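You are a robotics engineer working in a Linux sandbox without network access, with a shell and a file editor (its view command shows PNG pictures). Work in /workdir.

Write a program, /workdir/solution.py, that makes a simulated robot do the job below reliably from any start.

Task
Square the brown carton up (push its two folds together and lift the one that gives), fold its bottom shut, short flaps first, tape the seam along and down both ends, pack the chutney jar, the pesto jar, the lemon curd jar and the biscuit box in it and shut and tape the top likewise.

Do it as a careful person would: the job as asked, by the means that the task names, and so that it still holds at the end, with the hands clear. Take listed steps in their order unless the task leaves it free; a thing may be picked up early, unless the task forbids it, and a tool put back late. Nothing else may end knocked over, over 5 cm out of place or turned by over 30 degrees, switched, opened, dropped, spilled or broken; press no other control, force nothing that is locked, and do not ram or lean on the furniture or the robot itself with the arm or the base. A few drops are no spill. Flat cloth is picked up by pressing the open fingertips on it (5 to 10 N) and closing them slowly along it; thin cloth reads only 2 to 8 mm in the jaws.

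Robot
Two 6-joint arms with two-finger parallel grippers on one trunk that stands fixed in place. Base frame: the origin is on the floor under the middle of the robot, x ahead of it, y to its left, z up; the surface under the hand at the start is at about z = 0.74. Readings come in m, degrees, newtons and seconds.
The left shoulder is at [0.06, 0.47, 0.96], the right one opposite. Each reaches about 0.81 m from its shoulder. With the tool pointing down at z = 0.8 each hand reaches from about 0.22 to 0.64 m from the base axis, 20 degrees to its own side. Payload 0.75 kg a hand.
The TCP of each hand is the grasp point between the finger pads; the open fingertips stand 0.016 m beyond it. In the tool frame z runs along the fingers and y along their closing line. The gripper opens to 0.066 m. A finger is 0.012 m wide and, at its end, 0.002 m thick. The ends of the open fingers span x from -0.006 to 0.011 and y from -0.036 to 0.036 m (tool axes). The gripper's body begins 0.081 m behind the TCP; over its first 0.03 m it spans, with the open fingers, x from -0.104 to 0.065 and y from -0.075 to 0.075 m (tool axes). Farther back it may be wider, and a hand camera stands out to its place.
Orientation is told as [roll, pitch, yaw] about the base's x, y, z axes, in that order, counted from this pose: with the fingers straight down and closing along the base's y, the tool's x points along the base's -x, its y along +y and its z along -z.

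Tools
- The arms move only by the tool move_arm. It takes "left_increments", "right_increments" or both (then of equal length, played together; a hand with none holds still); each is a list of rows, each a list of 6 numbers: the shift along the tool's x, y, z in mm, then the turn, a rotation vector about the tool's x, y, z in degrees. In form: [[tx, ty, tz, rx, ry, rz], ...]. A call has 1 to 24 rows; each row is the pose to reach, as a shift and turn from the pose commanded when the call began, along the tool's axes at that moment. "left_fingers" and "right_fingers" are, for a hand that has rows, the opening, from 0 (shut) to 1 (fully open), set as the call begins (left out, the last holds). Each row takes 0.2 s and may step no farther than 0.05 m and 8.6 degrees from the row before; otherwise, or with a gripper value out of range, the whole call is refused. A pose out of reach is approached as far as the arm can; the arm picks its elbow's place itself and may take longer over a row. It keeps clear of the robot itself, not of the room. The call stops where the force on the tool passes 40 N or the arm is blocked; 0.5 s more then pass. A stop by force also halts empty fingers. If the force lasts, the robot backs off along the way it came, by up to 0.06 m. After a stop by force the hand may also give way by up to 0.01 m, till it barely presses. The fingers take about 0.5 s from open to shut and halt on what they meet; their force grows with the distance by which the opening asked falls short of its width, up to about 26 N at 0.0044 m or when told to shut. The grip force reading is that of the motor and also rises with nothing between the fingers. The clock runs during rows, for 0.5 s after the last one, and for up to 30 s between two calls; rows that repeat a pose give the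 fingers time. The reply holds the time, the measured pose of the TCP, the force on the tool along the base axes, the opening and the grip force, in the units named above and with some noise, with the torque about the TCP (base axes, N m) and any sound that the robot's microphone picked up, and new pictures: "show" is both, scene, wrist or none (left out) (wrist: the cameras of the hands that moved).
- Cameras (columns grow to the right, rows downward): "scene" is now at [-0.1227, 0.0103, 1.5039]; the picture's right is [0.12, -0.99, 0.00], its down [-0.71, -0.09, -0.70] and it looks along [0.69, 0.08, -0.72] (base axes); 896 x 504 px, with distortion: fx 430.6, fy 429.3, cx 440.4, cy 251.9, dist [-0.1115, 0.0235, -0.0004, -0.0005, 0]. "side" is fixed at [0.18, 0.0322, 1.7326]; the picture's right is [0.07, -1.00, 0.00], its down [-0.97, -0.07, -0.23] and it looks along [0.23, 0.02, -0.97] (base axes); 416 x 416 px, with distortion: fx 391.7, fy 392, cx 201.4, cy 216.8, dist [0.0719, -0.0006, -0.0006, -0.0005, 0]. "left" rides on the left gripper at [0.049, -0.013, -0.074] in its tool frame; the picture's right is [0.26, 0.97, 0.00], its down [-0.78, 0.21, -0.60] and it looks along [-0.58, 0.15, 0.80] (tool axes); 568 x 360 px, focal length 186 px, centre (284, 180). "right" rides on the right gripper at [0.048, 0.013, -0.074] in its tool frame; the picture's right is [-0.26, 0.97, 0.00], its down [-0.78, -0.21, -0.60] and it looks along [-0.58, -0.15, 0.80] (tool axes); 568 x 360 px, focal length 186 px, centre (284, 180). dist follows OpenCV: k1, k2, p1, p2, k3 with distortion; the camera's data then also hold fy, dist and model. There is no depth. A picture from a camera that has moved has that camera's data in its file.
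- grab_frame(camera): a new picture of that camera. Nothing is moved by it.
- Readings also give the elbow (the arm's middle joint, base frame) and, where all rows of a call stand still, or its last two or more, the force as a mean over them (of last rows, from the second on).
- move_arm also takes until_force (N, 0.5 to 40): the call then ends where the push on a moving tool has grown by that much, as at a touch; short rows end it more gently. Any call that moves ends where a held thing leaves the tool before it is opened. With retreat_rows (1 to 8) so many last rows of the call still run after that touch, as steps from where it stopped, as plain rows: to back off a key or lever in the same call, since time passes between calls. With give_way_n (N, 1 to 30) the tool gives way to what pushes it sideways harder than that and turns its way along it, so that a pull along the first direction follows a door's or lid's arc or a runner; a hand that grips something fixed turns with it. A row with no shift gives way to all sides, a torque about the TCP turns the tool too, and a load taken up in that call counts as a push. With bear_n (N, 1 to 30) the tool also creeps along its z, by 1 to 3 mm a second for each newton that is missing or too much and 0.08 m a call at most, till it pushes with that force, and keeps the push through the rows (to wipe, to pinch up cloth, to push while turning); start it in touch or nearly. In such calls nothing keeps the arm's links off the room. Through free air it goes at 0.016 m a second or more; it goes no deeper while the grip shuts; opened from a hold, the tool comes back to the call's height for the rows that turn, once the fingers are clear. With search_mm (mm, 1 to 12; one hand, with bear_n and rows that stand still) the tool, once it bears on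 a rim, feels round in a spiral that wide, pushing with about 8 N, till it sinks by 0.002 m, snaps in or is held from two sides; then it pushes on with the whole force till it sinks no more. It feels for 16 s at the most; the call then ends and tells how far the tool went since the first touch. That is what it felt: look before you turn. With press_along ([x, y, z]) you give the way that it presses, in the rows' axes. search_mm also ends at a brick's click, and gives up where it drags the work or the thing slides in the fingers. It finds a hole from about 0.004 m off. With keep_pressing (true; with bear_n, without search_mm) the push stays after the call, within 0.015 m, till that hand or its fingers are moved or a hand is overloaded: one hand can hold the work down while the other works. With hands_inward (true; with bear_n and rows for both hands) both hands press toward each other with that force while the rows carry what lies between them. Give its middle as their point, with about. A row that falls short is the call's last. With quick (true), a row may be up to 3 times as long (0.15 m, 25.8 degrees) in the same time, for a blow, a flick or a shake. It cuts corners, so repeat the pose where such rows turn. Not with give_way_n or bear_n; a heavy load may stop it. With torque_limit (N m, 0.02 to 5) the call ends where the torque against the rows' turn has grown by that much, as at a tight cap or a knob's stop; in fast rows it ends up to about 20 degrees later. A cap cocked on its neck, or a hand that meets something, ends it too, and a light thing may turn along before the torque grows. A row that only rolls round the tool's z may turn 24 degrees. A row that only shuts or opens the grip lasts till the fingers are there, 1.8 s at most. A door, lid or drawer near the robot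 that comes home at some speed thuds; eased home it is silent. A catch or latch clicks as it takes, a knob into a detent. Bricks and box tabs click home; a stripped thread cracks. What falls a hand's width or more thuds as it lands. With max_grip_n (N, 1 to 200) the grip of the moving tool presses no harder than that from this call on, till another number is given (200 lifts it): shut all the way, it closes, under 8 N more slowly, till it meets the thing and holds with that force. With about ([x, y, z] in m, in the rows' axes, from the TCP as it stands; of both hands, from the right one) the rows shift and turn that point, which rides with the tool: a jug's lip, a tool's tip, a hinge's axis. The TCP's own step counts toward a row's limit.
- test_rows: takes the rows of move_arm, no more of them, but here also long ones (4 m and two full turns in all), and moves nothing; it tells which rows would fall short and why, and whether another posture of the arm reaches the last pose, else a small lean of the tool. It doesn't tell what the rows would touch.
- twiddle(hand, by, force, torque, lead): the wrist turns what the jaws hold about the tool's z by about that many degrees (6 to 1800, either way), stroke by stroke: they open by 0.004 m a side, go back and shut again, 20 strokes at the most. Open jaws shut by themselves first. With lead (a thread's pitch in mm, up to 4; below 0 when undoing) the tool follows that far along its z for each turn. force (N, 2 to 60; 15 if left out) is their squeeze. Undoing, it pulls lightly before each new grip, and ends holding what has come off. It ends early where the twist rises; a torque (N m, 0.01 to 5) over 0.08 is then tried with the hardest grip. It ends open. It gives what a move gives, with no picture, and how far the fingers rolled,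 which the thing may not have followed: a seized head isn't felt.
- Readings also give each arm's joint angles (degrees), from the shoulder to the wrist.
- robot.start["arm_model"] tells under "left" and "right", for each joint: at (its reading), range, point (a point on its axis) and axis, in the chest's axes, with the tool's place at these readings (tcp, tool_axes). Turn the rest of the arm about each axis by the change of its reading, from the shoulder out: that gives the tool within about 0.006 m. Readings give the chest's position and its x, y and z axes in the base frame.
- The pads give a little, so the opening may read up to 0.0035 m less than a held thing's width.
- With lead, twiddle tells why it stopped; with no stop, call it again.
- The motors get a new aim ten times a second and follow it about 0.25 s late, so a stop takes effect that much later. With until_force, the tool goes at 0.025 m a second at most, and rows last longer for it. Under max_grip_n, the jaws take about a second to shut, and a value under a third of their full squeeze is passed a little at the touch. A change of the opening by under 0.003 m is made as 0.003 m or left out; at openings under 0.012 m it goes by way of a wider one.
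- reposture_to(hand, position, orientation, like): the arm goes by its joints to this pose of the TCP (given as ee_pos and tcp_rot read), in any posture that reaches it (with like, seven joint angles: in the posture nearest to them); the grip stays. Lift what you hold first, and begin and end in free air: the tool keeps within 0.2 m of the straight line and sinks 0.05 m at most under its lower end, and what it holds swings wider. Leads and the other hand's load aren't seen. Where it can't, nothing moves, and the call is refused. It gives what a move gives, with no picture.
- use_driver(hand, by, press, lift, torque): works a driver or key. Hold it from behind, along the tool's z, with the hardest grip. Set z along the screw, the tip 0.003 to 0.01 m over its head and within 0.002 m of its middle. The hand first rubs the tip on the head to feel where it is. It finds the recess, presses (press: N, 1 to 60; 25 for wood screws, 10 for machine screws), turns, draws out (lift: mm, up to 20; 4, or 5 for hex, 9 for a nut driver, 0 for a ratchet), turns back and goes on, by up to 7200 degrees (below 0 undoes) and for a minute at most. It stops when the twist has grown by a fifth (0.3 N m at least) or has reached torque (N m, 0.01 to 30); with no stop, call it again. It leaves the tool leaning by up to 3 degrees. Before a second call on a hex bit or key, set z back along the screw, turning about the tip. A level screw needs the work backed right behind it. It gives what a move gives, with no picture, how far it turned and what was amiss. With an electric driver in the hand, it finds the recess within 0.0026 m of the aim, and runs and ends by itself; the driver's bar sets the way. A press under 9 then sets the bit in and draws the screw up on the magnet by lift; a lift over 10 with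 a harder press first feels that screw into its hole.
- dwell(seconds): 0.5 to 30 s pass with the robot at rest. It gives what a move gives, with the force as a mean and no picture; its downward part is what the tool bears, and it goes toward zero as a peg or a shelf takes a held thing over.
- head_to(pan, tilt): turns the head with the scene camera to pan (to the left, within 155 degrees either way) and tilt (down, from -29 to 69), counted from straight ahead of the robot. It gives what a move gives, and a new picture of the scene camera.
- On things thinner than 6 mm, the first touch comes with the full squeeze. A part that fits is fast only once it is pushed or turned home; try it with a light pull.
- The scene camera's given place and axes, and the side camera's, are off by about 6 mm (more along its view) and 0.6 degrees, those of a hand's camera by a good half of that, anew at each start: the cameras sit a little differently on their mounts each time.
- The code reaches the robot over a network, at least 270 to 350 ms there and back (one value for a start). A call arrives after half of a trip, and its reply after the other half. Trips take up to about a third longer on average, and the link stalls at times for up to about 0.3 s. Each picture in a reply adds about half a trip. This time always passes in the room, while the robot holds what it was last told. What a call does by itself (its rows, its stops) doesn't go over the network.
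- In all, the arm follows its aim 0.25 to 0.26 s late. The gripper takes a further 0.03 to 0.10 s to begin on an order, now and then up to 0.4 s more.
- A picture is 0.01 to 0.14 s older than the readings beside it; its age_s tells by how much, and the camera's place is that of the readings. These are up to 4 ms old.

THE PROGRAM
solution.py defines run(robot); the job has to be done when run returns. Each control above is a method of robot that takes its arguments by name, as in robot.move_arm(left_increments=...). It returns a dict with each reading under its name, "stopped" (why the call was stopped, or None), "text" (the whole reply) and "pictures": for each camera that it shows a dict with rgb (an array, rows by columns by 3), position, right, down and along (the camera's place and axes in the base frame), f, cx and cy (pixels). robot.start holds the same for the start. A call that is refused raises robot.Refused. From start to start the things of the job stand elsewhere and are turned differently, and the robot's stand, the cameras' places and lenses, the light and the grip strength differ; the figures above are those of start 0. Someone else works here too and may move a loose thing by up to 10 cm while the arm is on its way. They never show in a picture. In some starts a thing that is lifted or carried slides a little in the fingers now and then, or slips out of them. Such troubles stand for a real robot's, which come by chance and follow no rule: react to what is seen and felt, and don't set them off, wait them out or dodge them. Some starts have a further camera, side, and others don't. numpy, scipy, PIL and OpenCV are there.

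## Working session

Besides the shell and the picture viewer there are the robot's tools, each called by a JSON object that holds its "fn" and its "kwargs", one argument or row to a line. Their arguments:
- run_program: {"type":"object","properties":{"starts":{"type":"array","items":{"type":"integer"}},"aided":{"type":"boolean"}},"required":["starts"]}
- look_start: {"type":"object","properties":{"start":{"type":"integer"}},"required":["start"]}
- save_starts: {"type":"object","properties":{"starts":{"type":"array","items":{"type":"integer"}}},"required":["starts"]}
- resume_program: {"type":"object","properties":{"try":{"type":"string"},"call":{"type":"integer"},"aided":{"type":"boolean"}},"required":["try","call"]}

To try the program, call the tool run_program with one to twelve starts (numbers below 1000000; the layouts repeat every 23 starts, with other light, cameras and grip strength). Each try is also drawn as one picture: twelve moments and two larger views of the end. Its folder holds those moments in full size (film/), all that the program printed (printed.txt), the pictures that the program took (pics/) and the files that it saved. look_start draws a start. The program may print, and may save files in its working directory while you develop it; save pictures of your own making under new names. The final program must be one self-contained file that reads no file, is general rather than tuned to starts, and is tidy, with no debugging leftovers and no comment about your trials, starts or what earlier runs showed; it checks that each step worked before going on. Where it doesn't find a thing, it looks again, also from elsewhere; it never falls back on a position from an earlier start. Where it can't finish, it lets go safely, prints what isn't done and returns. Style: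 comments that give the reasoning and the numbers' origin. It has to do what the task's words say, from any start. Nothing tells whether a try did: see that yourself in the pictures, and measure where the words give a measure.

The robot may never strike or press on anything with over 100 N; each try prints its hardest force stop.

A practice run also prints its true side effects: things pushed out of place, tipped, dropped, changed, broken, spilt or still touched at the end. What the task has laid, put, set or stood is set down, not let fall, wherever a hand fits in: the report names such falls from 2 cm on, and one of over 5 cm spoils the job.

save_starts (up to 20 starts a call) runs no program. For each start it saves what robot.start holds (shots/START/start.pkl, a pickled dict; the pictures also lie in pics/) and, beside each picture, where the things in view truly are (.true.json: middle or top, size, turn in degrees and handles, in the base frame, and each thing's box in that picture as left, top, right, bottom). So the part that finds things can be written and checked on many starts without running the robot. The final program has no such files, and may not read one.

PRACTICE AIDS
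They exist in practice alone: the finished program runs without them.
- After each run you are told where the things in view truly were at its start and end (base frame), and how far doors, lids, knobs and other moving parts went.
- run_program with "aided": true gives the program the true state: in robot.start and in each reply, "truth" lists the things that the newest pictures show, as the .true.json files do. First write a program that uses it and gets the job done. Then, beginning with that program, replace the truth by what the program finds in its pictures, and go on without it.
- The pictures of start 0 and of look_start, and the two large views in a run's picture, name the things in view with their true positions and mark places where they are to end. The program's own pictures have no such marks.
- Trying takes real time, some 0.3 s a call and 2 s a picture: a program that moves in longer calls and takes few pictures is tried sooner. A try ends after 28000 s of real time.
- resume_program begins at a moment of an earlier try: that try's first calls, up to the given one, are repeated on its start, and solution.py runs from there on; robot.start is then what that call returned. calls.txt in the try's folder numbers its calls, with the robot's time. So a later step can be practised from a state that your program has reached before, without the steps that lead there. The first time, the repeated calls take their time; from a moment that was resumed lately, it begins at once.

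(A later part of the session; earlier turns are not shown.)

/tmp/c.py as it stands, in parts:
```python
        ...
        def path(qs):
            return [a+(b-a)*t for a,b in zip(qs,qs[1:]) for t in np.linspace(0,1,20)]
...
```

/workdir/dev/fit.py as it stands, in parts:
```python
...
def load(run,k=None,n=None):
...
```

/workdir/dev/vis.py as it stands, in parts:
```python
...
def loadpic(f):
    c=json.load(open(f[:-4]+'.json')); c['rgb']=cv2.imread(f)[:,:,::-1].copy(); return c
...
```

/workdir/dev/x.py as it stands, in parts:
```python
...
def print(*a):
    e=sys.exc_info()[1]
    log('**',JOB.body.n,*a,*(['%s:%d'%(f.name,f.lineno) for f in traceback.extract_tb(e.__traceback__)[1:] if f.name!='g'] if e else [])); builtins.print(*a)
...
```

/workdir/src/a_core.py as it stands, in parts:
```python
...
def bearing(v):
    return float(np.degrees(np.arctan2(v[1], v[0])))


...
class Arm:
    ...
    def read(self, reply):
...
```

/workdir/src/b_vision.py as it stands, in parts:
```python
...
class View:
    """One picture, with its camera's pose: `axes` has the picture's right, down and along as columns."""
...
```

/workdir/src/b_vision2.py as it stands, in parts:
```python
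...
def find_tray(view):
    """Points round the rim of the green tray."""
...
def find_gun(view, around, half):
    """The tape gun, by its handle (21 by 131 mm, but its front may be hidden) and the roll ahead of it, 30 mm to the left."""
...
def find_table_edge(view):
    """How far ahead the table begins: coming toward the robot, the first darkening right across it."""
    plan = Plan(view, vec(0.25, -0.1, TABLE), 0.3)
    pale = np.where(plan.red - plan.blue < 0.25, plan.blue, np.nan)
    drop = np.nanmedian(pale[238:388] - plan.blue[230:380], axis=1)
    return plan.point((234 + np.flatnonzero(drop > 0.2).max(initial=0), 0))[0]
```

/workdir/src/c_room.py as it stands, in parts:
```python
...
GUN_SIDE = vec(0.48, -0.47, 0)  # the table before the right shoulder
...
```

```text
start 253: the program ran to its end; ended at 1457 s after 763 calls; force stops 0; side effects: none; picture: runs/138_start253/film.png
truly, at the start (base frame, m): brown carton middle [0.358, 0.006, 0.742], turned -72.0 degrees; chutney jar middle [0.684, 0.192, 0.778], turned 73.0 degrees; brown carton inside top [0.316, -0.008, 0.818], turned -72.0 degrees; pesto jar middle [0.605, 0.205, 0.778], turned 82.0 degrees; lemon curd jar middle [0.526, 0.217, 0.778], turned 91.0 degrees; biscuit box middle [0.447, 0.229, 0.774], turned 81.0 degrees; brown carton back bottom flap middle [0.319, -0.164, 0.751], turned to 0.0 degrees (shut 90.0, open 0.0); brown carton back wall middle [0.404, -0.137, 0.751], turned to 178.0 degrees (shut 90.0, open 0.0); brown carton front bottom flap middle [0.274, -0.021, 0.742], turned to 0.0 degrees (shut 90.0, open 0.0); brown carton left bottom flap middle [0.27, 0.004, 0.748], turned to 0.0 degrees (shut 90.0, open 0.0); brown carton left wall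 middle [0.351, 0.03, 0.748], turned to 2.0 degrees (shut 90.0, open 0.0); brown carton back top flap middle [0.488, -0.11, 0.751], turned to 0.0 degrees (shut 90.0, open 0.0); brown carton left top flap middle [0.432, 0.056, 0.748], turned to 0.0 degrees (shut 90.0, open 0.0); brown carton front top flap middle [0.443, 0.033, 0.742], turned to 0.0 degrees (shut 90.0, open 0.0); pantry tray middle [0.558, 0.212, 0.746], turned 81.0 degrees
truly, at the end (base frame, m): brown carton middle [0.371, -0.058, 0.792], turned -34.0 degrees; chutney jar middle [0.263, -0.123, 0.782], turned -36.0 degrees; brown carton inside top [0.328, -0.122, 0.748], turned -34.0 degrees; pesto jar middle [0.325, -0.165, 0.781], turned -29.0 degrees; lemon curd jar middle [0.39, -0.144, 0.782], turned 35.0 degrees; biscuit box middle [0.332, -0.088, 0.776], turned 59.0 degrees; brown carton back top flap middle [0.312, -0.158, 0.843], turned to 90.2 degrees (shut 90.0, open 0.0); brown carton right top flap middle [0.383, -0.161, 0.839], turned to 90.0 degrees (shut 90.0, open 0.0); brown carton back wall middle [0.291, -0.19, 0.792], turned to 92.5 degrees (shut 90.0, open 0.0); brown carton left top flap middle [0.278, -0.087, 0.839], turned to 90.0 degrees (shut 90.0, open 0.0); brown carton front top flap middle [0.349, -0.09, 0.843], turned to 90.3 degrees (shut 90.0, open 0.0); brown carton right wall middle [0.415, -0.181, 0.792], turned to 87.5 degrees (shut 90.0, open 0.0); brown carton left wall middle [0.246, -0.068, 0.792], turned to 87.5 degrees (shut 90.0, open 0.0); brown carton back bottom flap middle [0.312, -0.158, 0.742], turned to 90.0 degrees (shut 90.0, open 0.0); brown carton left bottom flap middle [0.278, -0.087, 0.745], turned to 89.7 degrees (shut 90.0, open 0.0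); brown carton front bottom flap middle [0.349, -0.09, 0.742], turned to 90.0 degrees (shut 90.0, open 0.0)
truly, parts that move: brown carton back bottom flap turns from 90 (shut) to 0 (open) degrees: 0 at the start, -13.9 to 90.3 on the way, 90 at the end; brown carton back wall turns from 90 (shut) to 0 (open) degrees: 178 at the start, 45 to 178 on the way, 92.5 at the end; brown carton front bottom flap turns from 90 (shut) to 0 (open) degrees: 0 at the start, -56.3 to 90.3 on the way, 90 at the end; brown carton left bottom flap turns from 90 (shut) to 0 (open) degrees: 0 at the start, -1.3 to 98.8 on the way, 89.7 at the end; brown carton left wall turns from 90 (shut) to 0 (open) degrees: 2 at the start, 2 to 135 on the way, 87.5 at the end; brown carton back top flap turns from 90 (shut) to 0 (open) degrees: 0 at the start, -55 to 90.3 on the way, 90.2 at the end; brown carton left top flap turns from 90 (shut) to 0 (open) degrees: 0 at the start, -30.8 to 106.1 on the way, 90 at the end; brown carton front top flap turns from 90 (shut) to 0 (open) degrees: 0 at the start, -53.3 to 90.3 on the way, 90.3 at the end
The carton is packed, shut and taped.
```

```bash
cd /workdir; ls runs/138_start243/pics | sort -n | tr '\n' ' '; cat > /tmp/a.py <<'E'
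exec(open('/workdir/dev/view.py').read())
import glob
fs=sorted(glob.glob('/workdir/runs/138_start243/pics/*scene.png'),key=lambda f:int(os.path.basename(f).split('_')[0]))
for f in fs[1:12]:
    v=View(loadpic(f),'scene')
    t=find_tray(v); g=find_gun(v,GUN_SIDE,.4)
    print(os.path.basename(f),'edge %.3f'%find_table_edge(v), None if t is None else t[[0,20,40,60],:2].round(3).tolist(), g and (g.front.round(3),round(bearing(g.nose)),g.side))
E
python3 /tmp/a.py; python3 - <<'E'
import json,glob
for f in glob.glob('/workdir/shots/13/**/*scene*.true.json',recursive=True):
    T=json.load(open(f)); T=T if isinstance(T,list) else T.get('things',T)
    print([(t['name'],t['centre'],t.get('yaw'),t.get('handles')) for t in T if 'gun' in t['name'] or 'tray' in t['name']])
E
```

```text
000_left.json 000_left.png 000_right.json 000_right.png 000_scene.json 000_scene.png 000_side.json 000_side.png 003_scene.json 003_scene.png 005_scene.json 005_scene.png 006_scene.json 006_scene.png 007_scene.json 007_scene.png 008_scene.json 008_scene.png 009_scene.json 009_scene.png 014_scene.json 014_scene.png 031_scene.json 031_scene.png 032_scene.json 032_scene.png 033_scene.json 033_scene.png 035_left.json 035_left.png 038_left.json 038_left.png 041_left.json 041_left.png 043_left.json 043_left.png 047_left.json 047_left.png 050_left.json 050_left.png 053_left.json 053_left.png 059_right.json 059_right.png 063_right.json 063_right.png 066_right.json 066_right.png 069_right.json 069_right.png 071_right.json 071_right.png 074_right.json 074_right.png 078_right.json 078_right.png 080_scene.json 080_scene.png 084_scene.json 084_scene.png 085_scene.json 085_scene.png 086_scene.json 086_scene.png 087_scene.json 087_scene.png 089_scene.json 089_scene.png 094_scene.json 094_scene.png 110_scene.json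 110_scene.png 114_scene.json 114_scene.png 119_scene.json 119_scene.png 120_scene.json 120_scene.png 124_scene.json 124_scene.png 129_scene.json 129_scene.png 141_scene.json 141_scene.png 142_scene.json 142_scene.png 144_scene.json 144_scene.png 148_scene.json 148_scene.png 160_scene.json 160_scene.png 161_scene.json 161_scene.png 163_scene.json 163_scene.png 167_scene.json 167_scene.png 179_scene.json 179_scene.png 180_scene.json 180_scene.png 182_scene.json 182_scene.png 186_scene.json 186_scene.png 198_scene.json 198_scene.png 199_scene.json 199_scene.png 201_scene.json 201_scene.png 205_scene.json 205_scene.png 003_scene.png edge 0.247 [[0.303, 0.176], [0.336, 0.074], [0.657, 0.178], [0.625, 0.28]] (array([ 0.495, -0.519,  0.769]), -17, 1)
005_scene.png edge 0.247 [[0.303, 0.175], [0.336, 0.074], [0.657, 0.179], [0.625, 0.28]] (array([ 0.495, -0.519,  0.769]), -17, 1)
006_scene.png edge 0.247 [[0.303, 0.176], [0.336, 0.074], [0.657, 0.178], [0.625, 0.279]] (array([ 0.494, -0.519,  0.769]), -17, 1)
007_scene.png edge 0.247 [[0.303, 0.176], [0.336, 0.074], [0.657, 0.178], [0.624, 0.28]] (array([ 0.495, -0.519,  0.769]), -17, 1)
008_scene.png edge 0.247 [[0.303, 0.176], [0.336, 0.074], [0.657, 0.178], [0.625, 0.28]] (array([ 0.495, -0.519,  0.769]), -17, 1)
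009_scene.png edge 0.247 [[0.303, 0.176], [0.336, 0.074], [0.657, 0.179], [0.624, 0.28]] (array([ 0.495, -0.519,  0.769]), -17, 1)
014_scene.png edge 0.247 [[0.303, 0.175], [0.336, 0.074], [0.572, 0.151], [0.539, 0.253]] (array([ 0.495, -0.518,  0.769]), -17, 1)
031_scene.png edge 0.248 [[0.303, 0.176], [0.336, 0.074], [0.658, 0.179], [0.625, 0.28]] (array([ 0.494, -0.518,  0.769]), -17, 1)
032_scene.png edge 0.248 [[0.303, 0.176], [0.336, 0.074], [0.658, 0.179], [0.625, 0.28]] (array([ 0.495, -0.519,  0.769]), -17, 1)
033_scene.png edge 0.248 [[0.303, 0.176], [0.336, 0.074], [0.658, 0.179], [0.625, 0.28]] (array([ 0.495, -0.518,  0.769]), -17, 1)
080_scene.png edge 0.248 [[0.303, 0.176], [0.336, 0.074], [0.658, 0.179], [0.625, 0.28]] (array([ 0.494, -0.519,  0.769]), -17, 1)
[('pantry tray', [0.482, 0.188, 0.746], 109.0, None)]
```

View /workdir/runs/138_start243/film.png

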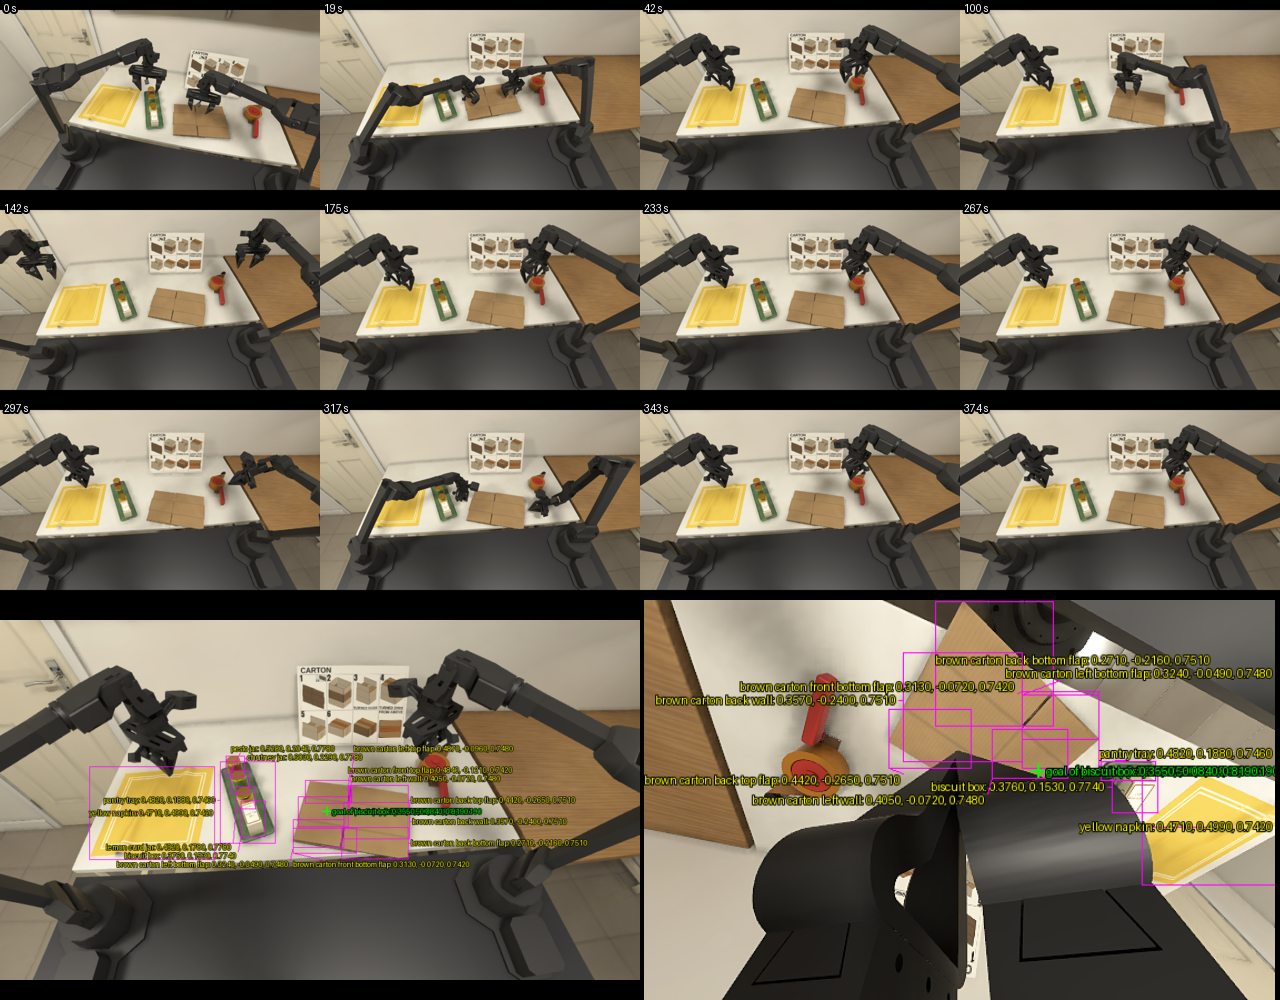

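```bash
cd /workdir; ls; cmp solution.py old/solution_137.py && echo same; cat src/d_square.py
```

```text
L
TR
TS
TT
TU
__pycache__
dev
fin.sh
mk.sh
old
pics
runs
shots
solution.py
src
start0
v
same


# ----------------------------------------------------------------------------
# Squaring the carton.  It comes flat with its bottom flaps toward the robot.  `origin` is on the table under
# the middle of its lower long wall, and `across` runs from its left fold to its right one.
# ----------------------------------------------------------------------------
def flat_frame(carton):
    return flat(carton.wall(LEFT)[0]) + Z * TABLE, unit(flat(carton.along))


def footprint(origin, across, spare=0.0):
    up = np.cross(Z, across) * (HEIGHT / 2 + FLAP)
    start, end = origin - across * LENGTH / 2, origin + across * (LENGTH / 2 + WIDTH + spare)
    return rim(np.array([start - up, start + up, end + up, end - up]))


def corner_at(point, toward, tilt):
    """The shut, leaning hand with the upper corner of its 12 mm wide fingertips at `point`."""
    axes = leaning(toward, tilt)
    return tips_at(point + axes[:, 0] * 0.006, axes)


def beside_folds(body, origin, across, gap, height):
    """The push only buckles the carton where it acts on the creases themselves, 3.5 and 9 mm above the table.

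    A fingertip that stands on the table meets them with its upper corner when it leans by 15 and by 42 degrees.
    """
    return {body.left: corner_at(origin - across * (LENGTH / 2 + gap) + Z * (height + 0.003), across, 15),
            body.right: corner_at(origin + across * (LENGTH / 2 + WIDTH + gap) + Z * (height + 0.008), -across, 42)}


def in_fold(crease, across, angle):
    """The right hand with its fingertip's corner in the notch of the fold, which turns half as fast as the
    wall that rises from `crease`; and the way from there to the other fold.
    """
    wall = turn(np.cross(across, Z), angle) @ across * WIDTH
    return corner_at(crease + wall, -across, np.interp(angle, (20, 50, 90), (42, 25, 3))), -unit(across * LENGTH + wall)


def opening(stop, crease, across):
    """Left pose, right pose, way to push and the tube, stage by stage; the left fingertips begin at `stop`.

    The creases spring back by 50 degrees, so the tube is opened to 80 to stay open at 30.  The rising left
    wall would meet the left hand's camera: that hand leans away, a little sideways to keep its wrist bent.
    Meanwhile the tube is handed to the right, so that it does not lean over the tray, and turned to where
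    the right wrist stays bent when it takes the flap.  It trails the fingertips by some 15 mm.
    """
    for angle, aside, lean, share in ((46, 0.01, 15, 0), (50, 0.04, 22, 0.5), (62, 0.06, 33, 1), (82, 0.07, 42, 1),
                                      (62, 0.06, 33, 1), (48, 0.05, 22, 1), (32, 0.04, 15, 1)):
        swing = turn(Z, (-72 - bearing(across)) * share)
        way, tips = swing @ across, stop + across * aside
        axes = tool_axes(way * np.tan(np.radians(lean)) + np.cross(way, Z) * (lean - 15) / 90 - Z, -way)
        there = tips + swing @ (crease - stop)
        yield tips_at(tips, axes), *in_fold(there, way, angle), lying(there - way * (LENGTH / 2 + 0.015), way, 28)


def roof_grasp(carton, back, lift, dip):
    """The right hand at the lying tube's upper bottom flap, its fingers `dip` degrees below level.

    Dipped like the forearm, by about 50 degrees, they swerve to the right to keep the wrist bent.
    """
    across = unit(flat(carton.along))
    up = np.cross(Z, across)
    point = carton.crease(RIGHT)[0] + across * 0.02 - up * (0.05 + back) + Z * lift
    return point, turn(Z, np.interp(dip, (30, 50), (0, -22))) @ tool_axes(turn(across, -dip) @ up, across)


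# There is no room behind the flap for a straight way in: the lower finger swings under its edge.
ROOF_WAY = (0.035, 0.03, 50), (0.018, 0.005, 40), (0, 0, 28)


def squaring_place(job):
    """Where, between tray and tape gun, the hands have the most room for squaring the carton."""
    body, obstacles = job.body, job.obstacles()

    def margins(origin, across):
        outline = footprint(origin, across)
        yield min(distance(outline, obstacles), 0.64 - outline[:, 0].max(), origin[0] - across[0] * 0.12 - job.edge)
        for arm, pose in beside_folds(body, origin, across, 0.018, 0).items():
            yield leeway(arm, pose, obstacles)
        stages = list(opening(origin - across * LENGTH / 2, origin + across * LENGTH / 2, across))
        for stage in ROOF_WAY[-2:]:
            yield leeway(body.right, roof_grasp(stages[-1][3], *stage), obstacles)
        for pose, *_ in stages[3::3]:
            yield leeway(body.left, pose, obstacles) + 0.005

    best = -1, None
    for x, y, yaw in itertools.product(np.arange(0.35, 0.47, 0.015), np.arange(-0.2, 0.04, 0.015), range(-105, -44, 5)):
        place, cost, merit = (vec(x, y, TABLE), heading(yaw)), 0.05 * np.hypot(x - 0.39, y + 0.1) + 0.0001 * abs(yaw + 70), 1
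        for margin in margins(*place):
            merit = min(merit, min(margin, 0.03) - cost)
            if merit < best[0]:
                break
        else:
            best = merit, place
    return best[1]


def pads(spots, origin, across, height=0.0):
    """The open hands on {arm: (across, up)} of the flat carton.  Fingertips only grip within 15 degrees of upright."""
    poses = {}
    for arm, (right, up) in spots.items():
        spot = origin + across * right + np.cross(Z, across) * up + Z * height
        poses[arm] = tips_at(spot, leaning(unit(flat(spot - arm.shoulder)), 12 if arm.name == "left" else 4))
    return poses


def plan_drag(job, start, goal):
    """Where the hands press on the flat carton, and the way they slide it by, between the tray and the tape gun."""
    body, obstacles = job.body, job.obstacles()
    farthest = max(0.64, footprint(*start)[:, 0].max()) + 0.01
    choices = [{body.left: (-0.055, up), body.right: (0.19, 0)} for up in (0, -0.04, -0.08, 0.04, 0.08)]

    def clearance(frame):
        outline = footprint(*frame)
        return min(distance(outline, obstacles), farthest - outline[:, 0].max(), 0.02)

    def reach(spots, frame):
        return min(leeway(arm, pose, obstacles) for arm, pose in pads(spots, *frame, 0.02).items())

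    def route(bulge, late):
        """Poses about the carton's middle, with a bulge in the way and the turn made early or late."""
        ends = [origin + across * WIDTH / 2 for origin, across in (start, goal)]
        for share in np.linspace(0, 1, 9):
            across = heading(bearing(start[1]) + wrap(bearing(goal[1]) - bearing(start[1])) * share ** late)
            yield ends[0] + (ends[1] - ends[0]) * share + bulge * np.sin(share * np.pi) - across * WIDTH / 2, across

    ways = [list(route(vec(x, y, 0), late)) for x in (0, -0.03) for y in (0, 0.03, -0.03) for late in (1, 0.4, 2.5)]
    for way, spots in itertools.product(sorted(ways, key=lambda way: -sum(map(clearance, way))), choices):
        if all(reach(spots, frame) > 0.005 for frame in way):
            return spots, way
    # One hand cannot turn the carton; it only brings it to where the other one reaches.
    frames = [(start[0] + vec(x, y, 0), start[1]) for x in np.arange(0.02, -0.15, -0.02) for y in np.arange(-0.02, 0.2, 0.02)]
    end = max(frames, key=lambda frame: min(clearance(frame), frame[0][0] - job.edge - 0.04,
                                            max(reach(spots, frame) for spots in choices[::2]))
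              - 0.02 * np.linalg.norm(frame[0] - goal[0]))
    return {body.right: (WIDTH / 2, 0)}, [start, end]


def drag_flat(job, goal, tolerance):
    """Slide the flat carton under the fingertips till no point of it is farther from its goal than `tolerance`."""
    body = job.body
    for _ in range(8):
        start = flat_frame(job.locate(FLAT))
        if np.linalg.norm(footprint(*start) - footprint(*goal), axis=1).max() < tolerance:
            return
        hands, way = plan_drag(job, start, goal)
        body.travel(pads(hands, *start, 0.11), fingers=dict.fromkeys(hands, 1))
        body.place(pads(hands, *start, 0.035))
        if np.linalg.norm(flat_frame(job.locate(FLAT))[0] - start[0]) < 0.015:  # still where it was
            body.move(pads(hands, *start, 0.026))
            body.feel(dict.fromkeys(hands, -Z), 0.04, lag=0.0025, step=0.003)
            heights = {arm: arm.goal[0][2] - pose[0][2] for arm, pose in pads(hands, *start).items()}
            body.move({arm: [pads(hands, *frame, heights[arm])[arm] for frame in way[1:]] for arm in hands},
                      step=0.012, swing=3)
            for _ in range(2):  # the soft arms trail by a centimetre and more
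                body.move({arm: arm.shifted(flat(pose[0] - arm.pose[0])) for arm, pose in pads(hands, *way[-1]).items()},
                          step=0.012)
            body.move({arm: (arm.pose[0] + Z * 0.01, arm.goal[1]) for arm in hands})
            job.carton = lying(*way[-1])
        body.move({arm: arm.shifted(Z * 0.1) for arm in hands})
        body.travel(dict.fromkeys(hands, PARKED))
        tolerance += 0.002
    raise Failed("the flat carton does not follow the hands")


def pop_open(job, attempt):
    """Push the two folds together and lift the right one till the tube pops open, then open it wide.

    Each attempt pushes harder, and every other one a millimetre higher on the fold.  A tube that has once
    popped stays ajar.
    """
    body = job.body
    left, right = body.arms
    origin, across = flat_frame(job.carton)
    ajar = job.carton.corner if job.carton.corner > 7 else None

    def hands(height):
        poses = beside_folds(body, origin, across, 0.014, height)
        if ajar:
            poses[right] = in_fold(origin + across * (LENGTH / 2 + 0.014) + Z * (height - 0.004), across, ajar)[0]
        return poses

    body.travel(hands(0.12), fingers={left: 0, right: 0})
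    body.place(hands(0.03))
    if np.linalg.norm(flat_frame(job.locate(LYING))[0] - origin) > 0.006:
        return
    body.place(hands(0.01))
    body.feel({left: -Z} if ajar else {left: -Z, right: -Z}, 0.03, lag=0.003, step=0.003)
    body.move({left: (flat(left.goal[0]) + Z * (left.pose[0][2] - 0.004), left.goal[1]),
               right: (flat(right.goal[0]) + Z * (right.pose[0][2] + attempt % 2 * 0.001), right.goal[1])})
    if right.force[2] > 5:  # still pressed on the table, the leaning fingertips would dig in
        body.move({right: right.shifted(Z * 0.0005)})
    if not body.feel({right: -across}, 0.11, lag=0.006 if ajar else 0.014, step=0.007):  # the left arm yields by 3 cm
        return
    right.goal = right.pose[0], right.goal[1]
    crease = right.tips - right.goal[1][:, 0] * 0.006 - turn(np.cross(across, Z), ajar or 2) @ across * WIDTH
    # It buckles at 15 to 20 N.  At 44 degrees the fold of a carton that is still flat lies 23 mm outside the arc.
    most = 0.056 * STIFFNESS[0] / np.linalg.norm(flat(right.tips - right.shoulder)) ** 2  # 60 mm of lag count as blocked
    for angle, force in ((2, 6), (6, 12), (10, 18), (14, 21), (21, 12), (32, 7), (44, 6))[5 if ajar else 0:]:
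        pose, way = in_fold(crease, across, angle)
        body.move({right: pose}, push={right: way * min(force * (1 + attempt / 20), most)}, step=0.01, rest=1)
        if abs(right.lag @ across) > 0.012:
            body.move({right: in_fold(crease + across * 0.012, across, ajar or 2)[0]}, push={right: 0 * Z}, step=0.01)
            return
    job.carton = job.carton.changed(changes(corner=12))
    # Pushed along the table, the left fingertips would dig in.
    body.move({left: (left.pose[0] + Z * 0.005, left.goal[1])})
    for stop, pose, way, job.carton in opening(left.goal[0] + left.goal[1][:, 2] * TIP, crease, across):
        body.move({left: stop, right: pose}, push={right: way * 6}, step=0.012, swing=4)
    body.move({}, push={right: 0 * Z})


def open_tube(job):
    """From the flat carton to a tube that lies open by about 30 degrees."""
    body = job.body
    left, right = body.arms
    place = squaring_place(job)
    for attempt in range(6):
        if job.locate(LYING).corner > 23:
            return
        if job.carton.corner < 7:
            body.travel({right: PARKED})
            job.carton = lying(*flat_frame(job.carton))
            drag_flat(job, place, 0.014)
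        with contextlib.suppress(Stopped):
            pop_open(job, attempt)
        across = flat_frame(job.carton)[1]
        body.move({right: [right.shifted(across * 0.015), right.shifted(across * 0.015 + Z * 0.1)],
                   left: [left.shifted(Z * 0.03 - across * 0.015), left.shifted(Z * 0.15 - across * 0.03)]},
                  push={right: 0 * Z})
        body.travel({left: PARKED})
    raise Failed("the carton does not pop open")


def holds_card(arm):
    """A 3.5 mm board reads 2 to 4 mm in the jaws."""
    return 0.0013 < arm.gap < 0.007


def pinch(crease, outward, angle, back):
    """The hand that holds a flap by its free edge, `angle` degrees inward from upright."""
    flap = turn(np.cross(outward, Z), angle) @ Z
    return crease + flap * 0.05, tool_axes(-flap, back)


def long_flaps(body, place, yaw, corner, spreads=(0, 0)):
    """Both hands' poses on the long flaps of a tube that hangs 2 cm above `place`.

    They hold toward opposite corners, so that bringing them together squares the tube.
    """
    centre, along = place + Z * (FLAP + HEIGHT + 0.02), heading(yaw)
    side, half = np.cross(Z, along), heading(yaw + corner) * WIDTH / 2
    return {body.left: pinch(centre - half - along * 0.04, -side, -spreads[0], along),
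            body.right: pinch(centre + half + along * 0.02, side, -spreads[1], along)}


def push_ahead(job):
    """Push the lying tube on, by its upper flap's edge, till the hand fits between it and the robot's platform."""
    body, right, tube = job.body, job.body.right, job.carton
    for ahead in np.arange(0, 0.1, 0.004):
        if leeway(right, roof_grasp(tube.but(centre=tube.centre + X * ahead), *ROOF_WAY[-1]), NOTHING) > 0.006:
            break
    if ahead:
        across = unit(flat(tube.along))
        back = np.cross(across, Z)
        # The two fingers straddle the tube's centre of gravity, which is 66 mm left of the flap's middle.
        point, axes = tips_at(tube.crease(RIGHT)[0] + back * (FLAP + 0.02) - across * 0.055 - Z * 0.012, tool_axes(-Z, back))
        body.travel({right: (point + Z * 0.06, axes)}, fingers={right: 0.8})
        body.place({right: (point, axes)}, step=0.015)
        body.move({right: (point + X * (ahead + 0.022), axes)}, step=0.008)
        body.move({right: [right.shifted(back * 0.01), right.shifted(back * 0.01 + Z * 0.08)]}, step=0.015)
        job.carton = tube.but(centre=tube.centre + X * ahead)


def lift_tube(job, place):
    """Take the lying tube by its upper bottom flap and let it hang bottom up."""
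    body, right = job.body, job.body.right
    push_ahead(job)
    for _ in range(3):
        body.move({right: roof_grasp(job.carton, 0.03, 0.11, 75)}, fingers={right: 0.65})
        tube = job.locate(LYING)
        way = [roof_grasp(tube, *stage) for stage in ROOF_WAY]
        body.place({right: way[0]}, step=0.02, swing=4)
        body.place({right: way[1:]}, step=0.012, swing=4)
        body.grip({right: 0})
        if holds_card(right):
            break
        body.grip({right: 0.65})
        body.move({right: way[1::-1]}, step=0.012, swing=4)
    else:
        raise Failed("the right hand does not get hold of the tube's flap")
    job.aloft = right,
    # Turning about the level long edge keeps the tube's weight from shearing it.
    hung = long_flaps(body, place + vec(-0.035, -0.05, 0), -112, tube.corner)[right]
    body.place({right: [roof_grasp(tube, -0.01, 0.07, 32), roof_grasp(tube, -0.02, 0.135, 50),
                        roof_grasp(tube, -0.02, 0.18, 90), hung]}, step=0.015, swing=4)
    job.locate(HANGING, guess=tube.carried(roof_grasp(tube, 0, 0, 0), right.pose))


def lift_standing_tube(job, place):
    """Take a tube that already stands, but askew, by its right flap."""
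    body, right = job.body, job.body.right
    tube = take_flaps(job, {right: lambda carton: nip(carton, RIGHT, carton.upper[RIGHT], carton.along, 0, 0.02)})
    job.aloft, start = (right,), right.pose
    hung = long_flaps(body, place + vec(-0.02, -0.02, 0), np.interp(tube.corner, (30, 90), (-115, -155)), tube.corner)[right]
    body.place({right: [right.shifted(Z * 0.02), hung]}, step=0.012, swing=4)
    job.locate(HANGING, guess=tube.carried(start, right.pose))


def bend_square(job, place):
    """The left hand takes the other long flap, both bend the hanging tube square, and the right sets it down."""
    body, left = job.body, job.body.left
    for aside in (0.003, 0.009, -0.002):
        # Wider open or farther in, the inner finger would land on the short flap, which is 28 mm away.
        along = unit(flat(job.carton.along))
        outward = np.cross(along, Z)
        point, axes = pinch(job.carton.crease(LEFT)[0] - along * 0.04 + outward * aside, outward, 0, along)
        body.travel({left: (point + Z * 0.06 + Y * 0.02, axes)}, fingers={left: 0.42})
        body.place({left: (point + Z * 0.045, axes)})
        body.move({left: (point, axes)}, step=0.015)
        body.grip({left: 0})
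        if holds_card(left) and left.lag[2] > -0.008:
            break
        body.grip({left: 0.42})
        body.move({left: left.shifted(Z * 0.07)})
        job.locate(HANGING, left)
    else:
        raise Failed("the left hand does not get hold of the tube's flap")
    # The creases spring back by about 47 degrees: bent to their limit of 135 they leave the tube square.
    # A crease is stiff till it has once been bent by 20 degrees.  The left flap is loosened here, for a
    # push to fold it later; the right one stays stiff, for the short flaps to square the tube against.
    for x, y, yaw, corner, spreads in (
            (-0.025, -0.03, -135, 60, (5, 5)), (-0.015, 0, -160, 90, (20, 5)), (-0.015, 0.01, -178, 112, (40, 5)),
            (-0.015, 0.01, -180, 118, (68, 5)), (-0.015, 0.01, -177, 148, (52, 5)), (-0.015, 0.01, -175, 122, (30, 5)),
            (-0.025, 0.02, -172, 104, (-8, 6))):
        if corner > min(job.carton.corner, 89):
            body.move(long_flaps(body, place + vec(x, y, 0), yaw, corner, spreads), step=0.01, swing=4)
    body.grip({left: 0.7})
    body.move({left: left.shifted(Z * 0.05 + Y * 0.03)})
    body.travel({left: PARKED})


def set_down(job, place):
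    """The right hand, which holds the right long flap, stands the tube on `place`."""
    body, right = job.body, job.body.right
    over = long_flaps(body, place, bearing(TAPING), 90)[right]
    body.place({right: over}, step=0.01, swing=4)
    stood = standing(place, TAPING).but(upper=np.maximum(job.carton.upper, 0))
    tube = job.locate(HANGING, guess=stood.changed(changes(height=0.02)))
    body.move({right: right.shifted(flat(place - tube.centre) - Z * 0.008)}, step=0.01)
    body.feel({right: -Z}, 0.025, lag=0.002, step=0.003)
    job.aloft = ()
    body.grip({right: 0.7})
    body.move({right: right.shifted(Z * 0.06)})
    job.locate(STANDING, guess=stood.but(corner=tube.corner))


def sight_flat(job, view):
    """Seek the flat carton all over the table."""
    carton, shares = job.eyes.fit(view.search(lying(vec(0.46, -0.08, 0), -Y), 120, 60), FLAT, [view])
    job.carton = carton if shares[0] > 0.6 else None
    return job.carton


def get_ready(job):
    """Find the things, bring the flat carton between the hands and calibrate on it."""
    body = job.body
    for arm in body.arms:
        body.reposture(arm, ASIDE)
    body.call("head_to", pan=-5, tilt=52)  # the head then stays, so that its camera's calibration holds
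    job.survey()
    job.seek("carton", lambda view: sight_flat(job, view), body.right, vec(0.45, -0.15, 0))
    drag_flat(job, squaring_place(job), 0.04)
    calibrate(job)
    job.survey()


def bottom_up(job):
    """The carton as it is to stand while its bottom is shut."""
    return standing(job.free_place(0.365, -0.09, TAPING, 0.08, 0.03), TAPING)


def astray(carton, goal):
    return max(np.linalg.norm(flat(carton.crease(end)[0] - goal.crease(end)[0])) for end in (NEAR, FAR))


def square_up(job):
    """Make a square tube of the carton and stand it bottom up."""
    place = flat(bottom_up(job).centre) + Z * TABLE
    bending = vec(0.345, place[1] + 0.01, TABLE)
    if job.carton.up[2] < 0.5:
        open_tube(job)
        lift_tube(job, bending)
    else:
        lift_standing_tube(job, bending)
    if job.carton.upper[FAR] < 30:  # folded short flaps would be in the way
        bend_square(job, bending)
    set_down(job, place)
    if abs(job.carton.corner - 90) > 15:
        raise Failed("the tube does not stay square")
```

```bash
cd /workdir; cat dev/tapes.py; python3 dev/tapes.py 138_start242 138_start244 138_start245 138_start246 138_start247 138_start248; ls -la v/m.png
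```

```text
"""tapes.py RUN... -> v/m.png: the last check's scene and hand picture for bottom and top"""
import sys,glob,os,json
from PIL import Image,ImageDraw
rows=[]
for run in sys.argv[1:]:
    d='/workdir/runs/'+run
    fs=sorted(glob.glob(d+'/pics/*.png'),key=lambda f:int(os.path.basename(f).split('_')[0]))
    ch=[]
    for i,f in enumerate(fs):
        if f.endswith('right.png') and i>25 and fs[i-1].endswith('scene.png') and fs[i-2].endswith('scene.png'):
            p=json.load(open(f[:-4]+'.json'))['position']
            if p[1]>-.36 and p[0]>.42: ch.append((p[2],fs[i-1],f))
    bottom=[c for c in ch if c[0]>1.0]; top=[c for c in ch if c[0]<=1.0]
    print(run,len(bottom),len(top),[round(c[0],2) for c in ch])
    row=Image.new('RGB',(1200,230))
    for k,cs in enumerate((bottom,top)):
        if not cs: continue
        _,s,h=cs[-1]
        row.paste(Image.open(s).convert('RGB').crop((350,170,590,354) if k==0 else (360,200,600,384)).resize((300,230),Image.LANCZOS),(k*600,0))
        row.paste(Image.open(h).convert('RGB').crop((215,150,489,360)).resize((300,230),Image.LANCZOS).point(lambda v:min(255,int(255*(v/255)**.7))),(k*600+300,0))
    ImageDraw.Draw(row).text((3,3),run,fill=(0,0,255)); rows.append(row)
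W=Image.new('RGB',(1200,230*len(rows)))
for i,r in enumerate(rows): W.paste(r,(0,230*i))
W.save('/workdir/v/m.png')
138_start242 1 1 [1.06, 0.99]
138_start244 1 1 [1.06, 0.99]
138_start245 1 1 [1.07, 0.99]
138_start246 1 1 [1.07, 0.99]
138_start247 1 1 [1.07, 1.0]
138_start248 1 1 [1.06, 0.99]
-rw-r--r-- 1 agent agent 2137217 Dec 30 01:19 v/m.png
```

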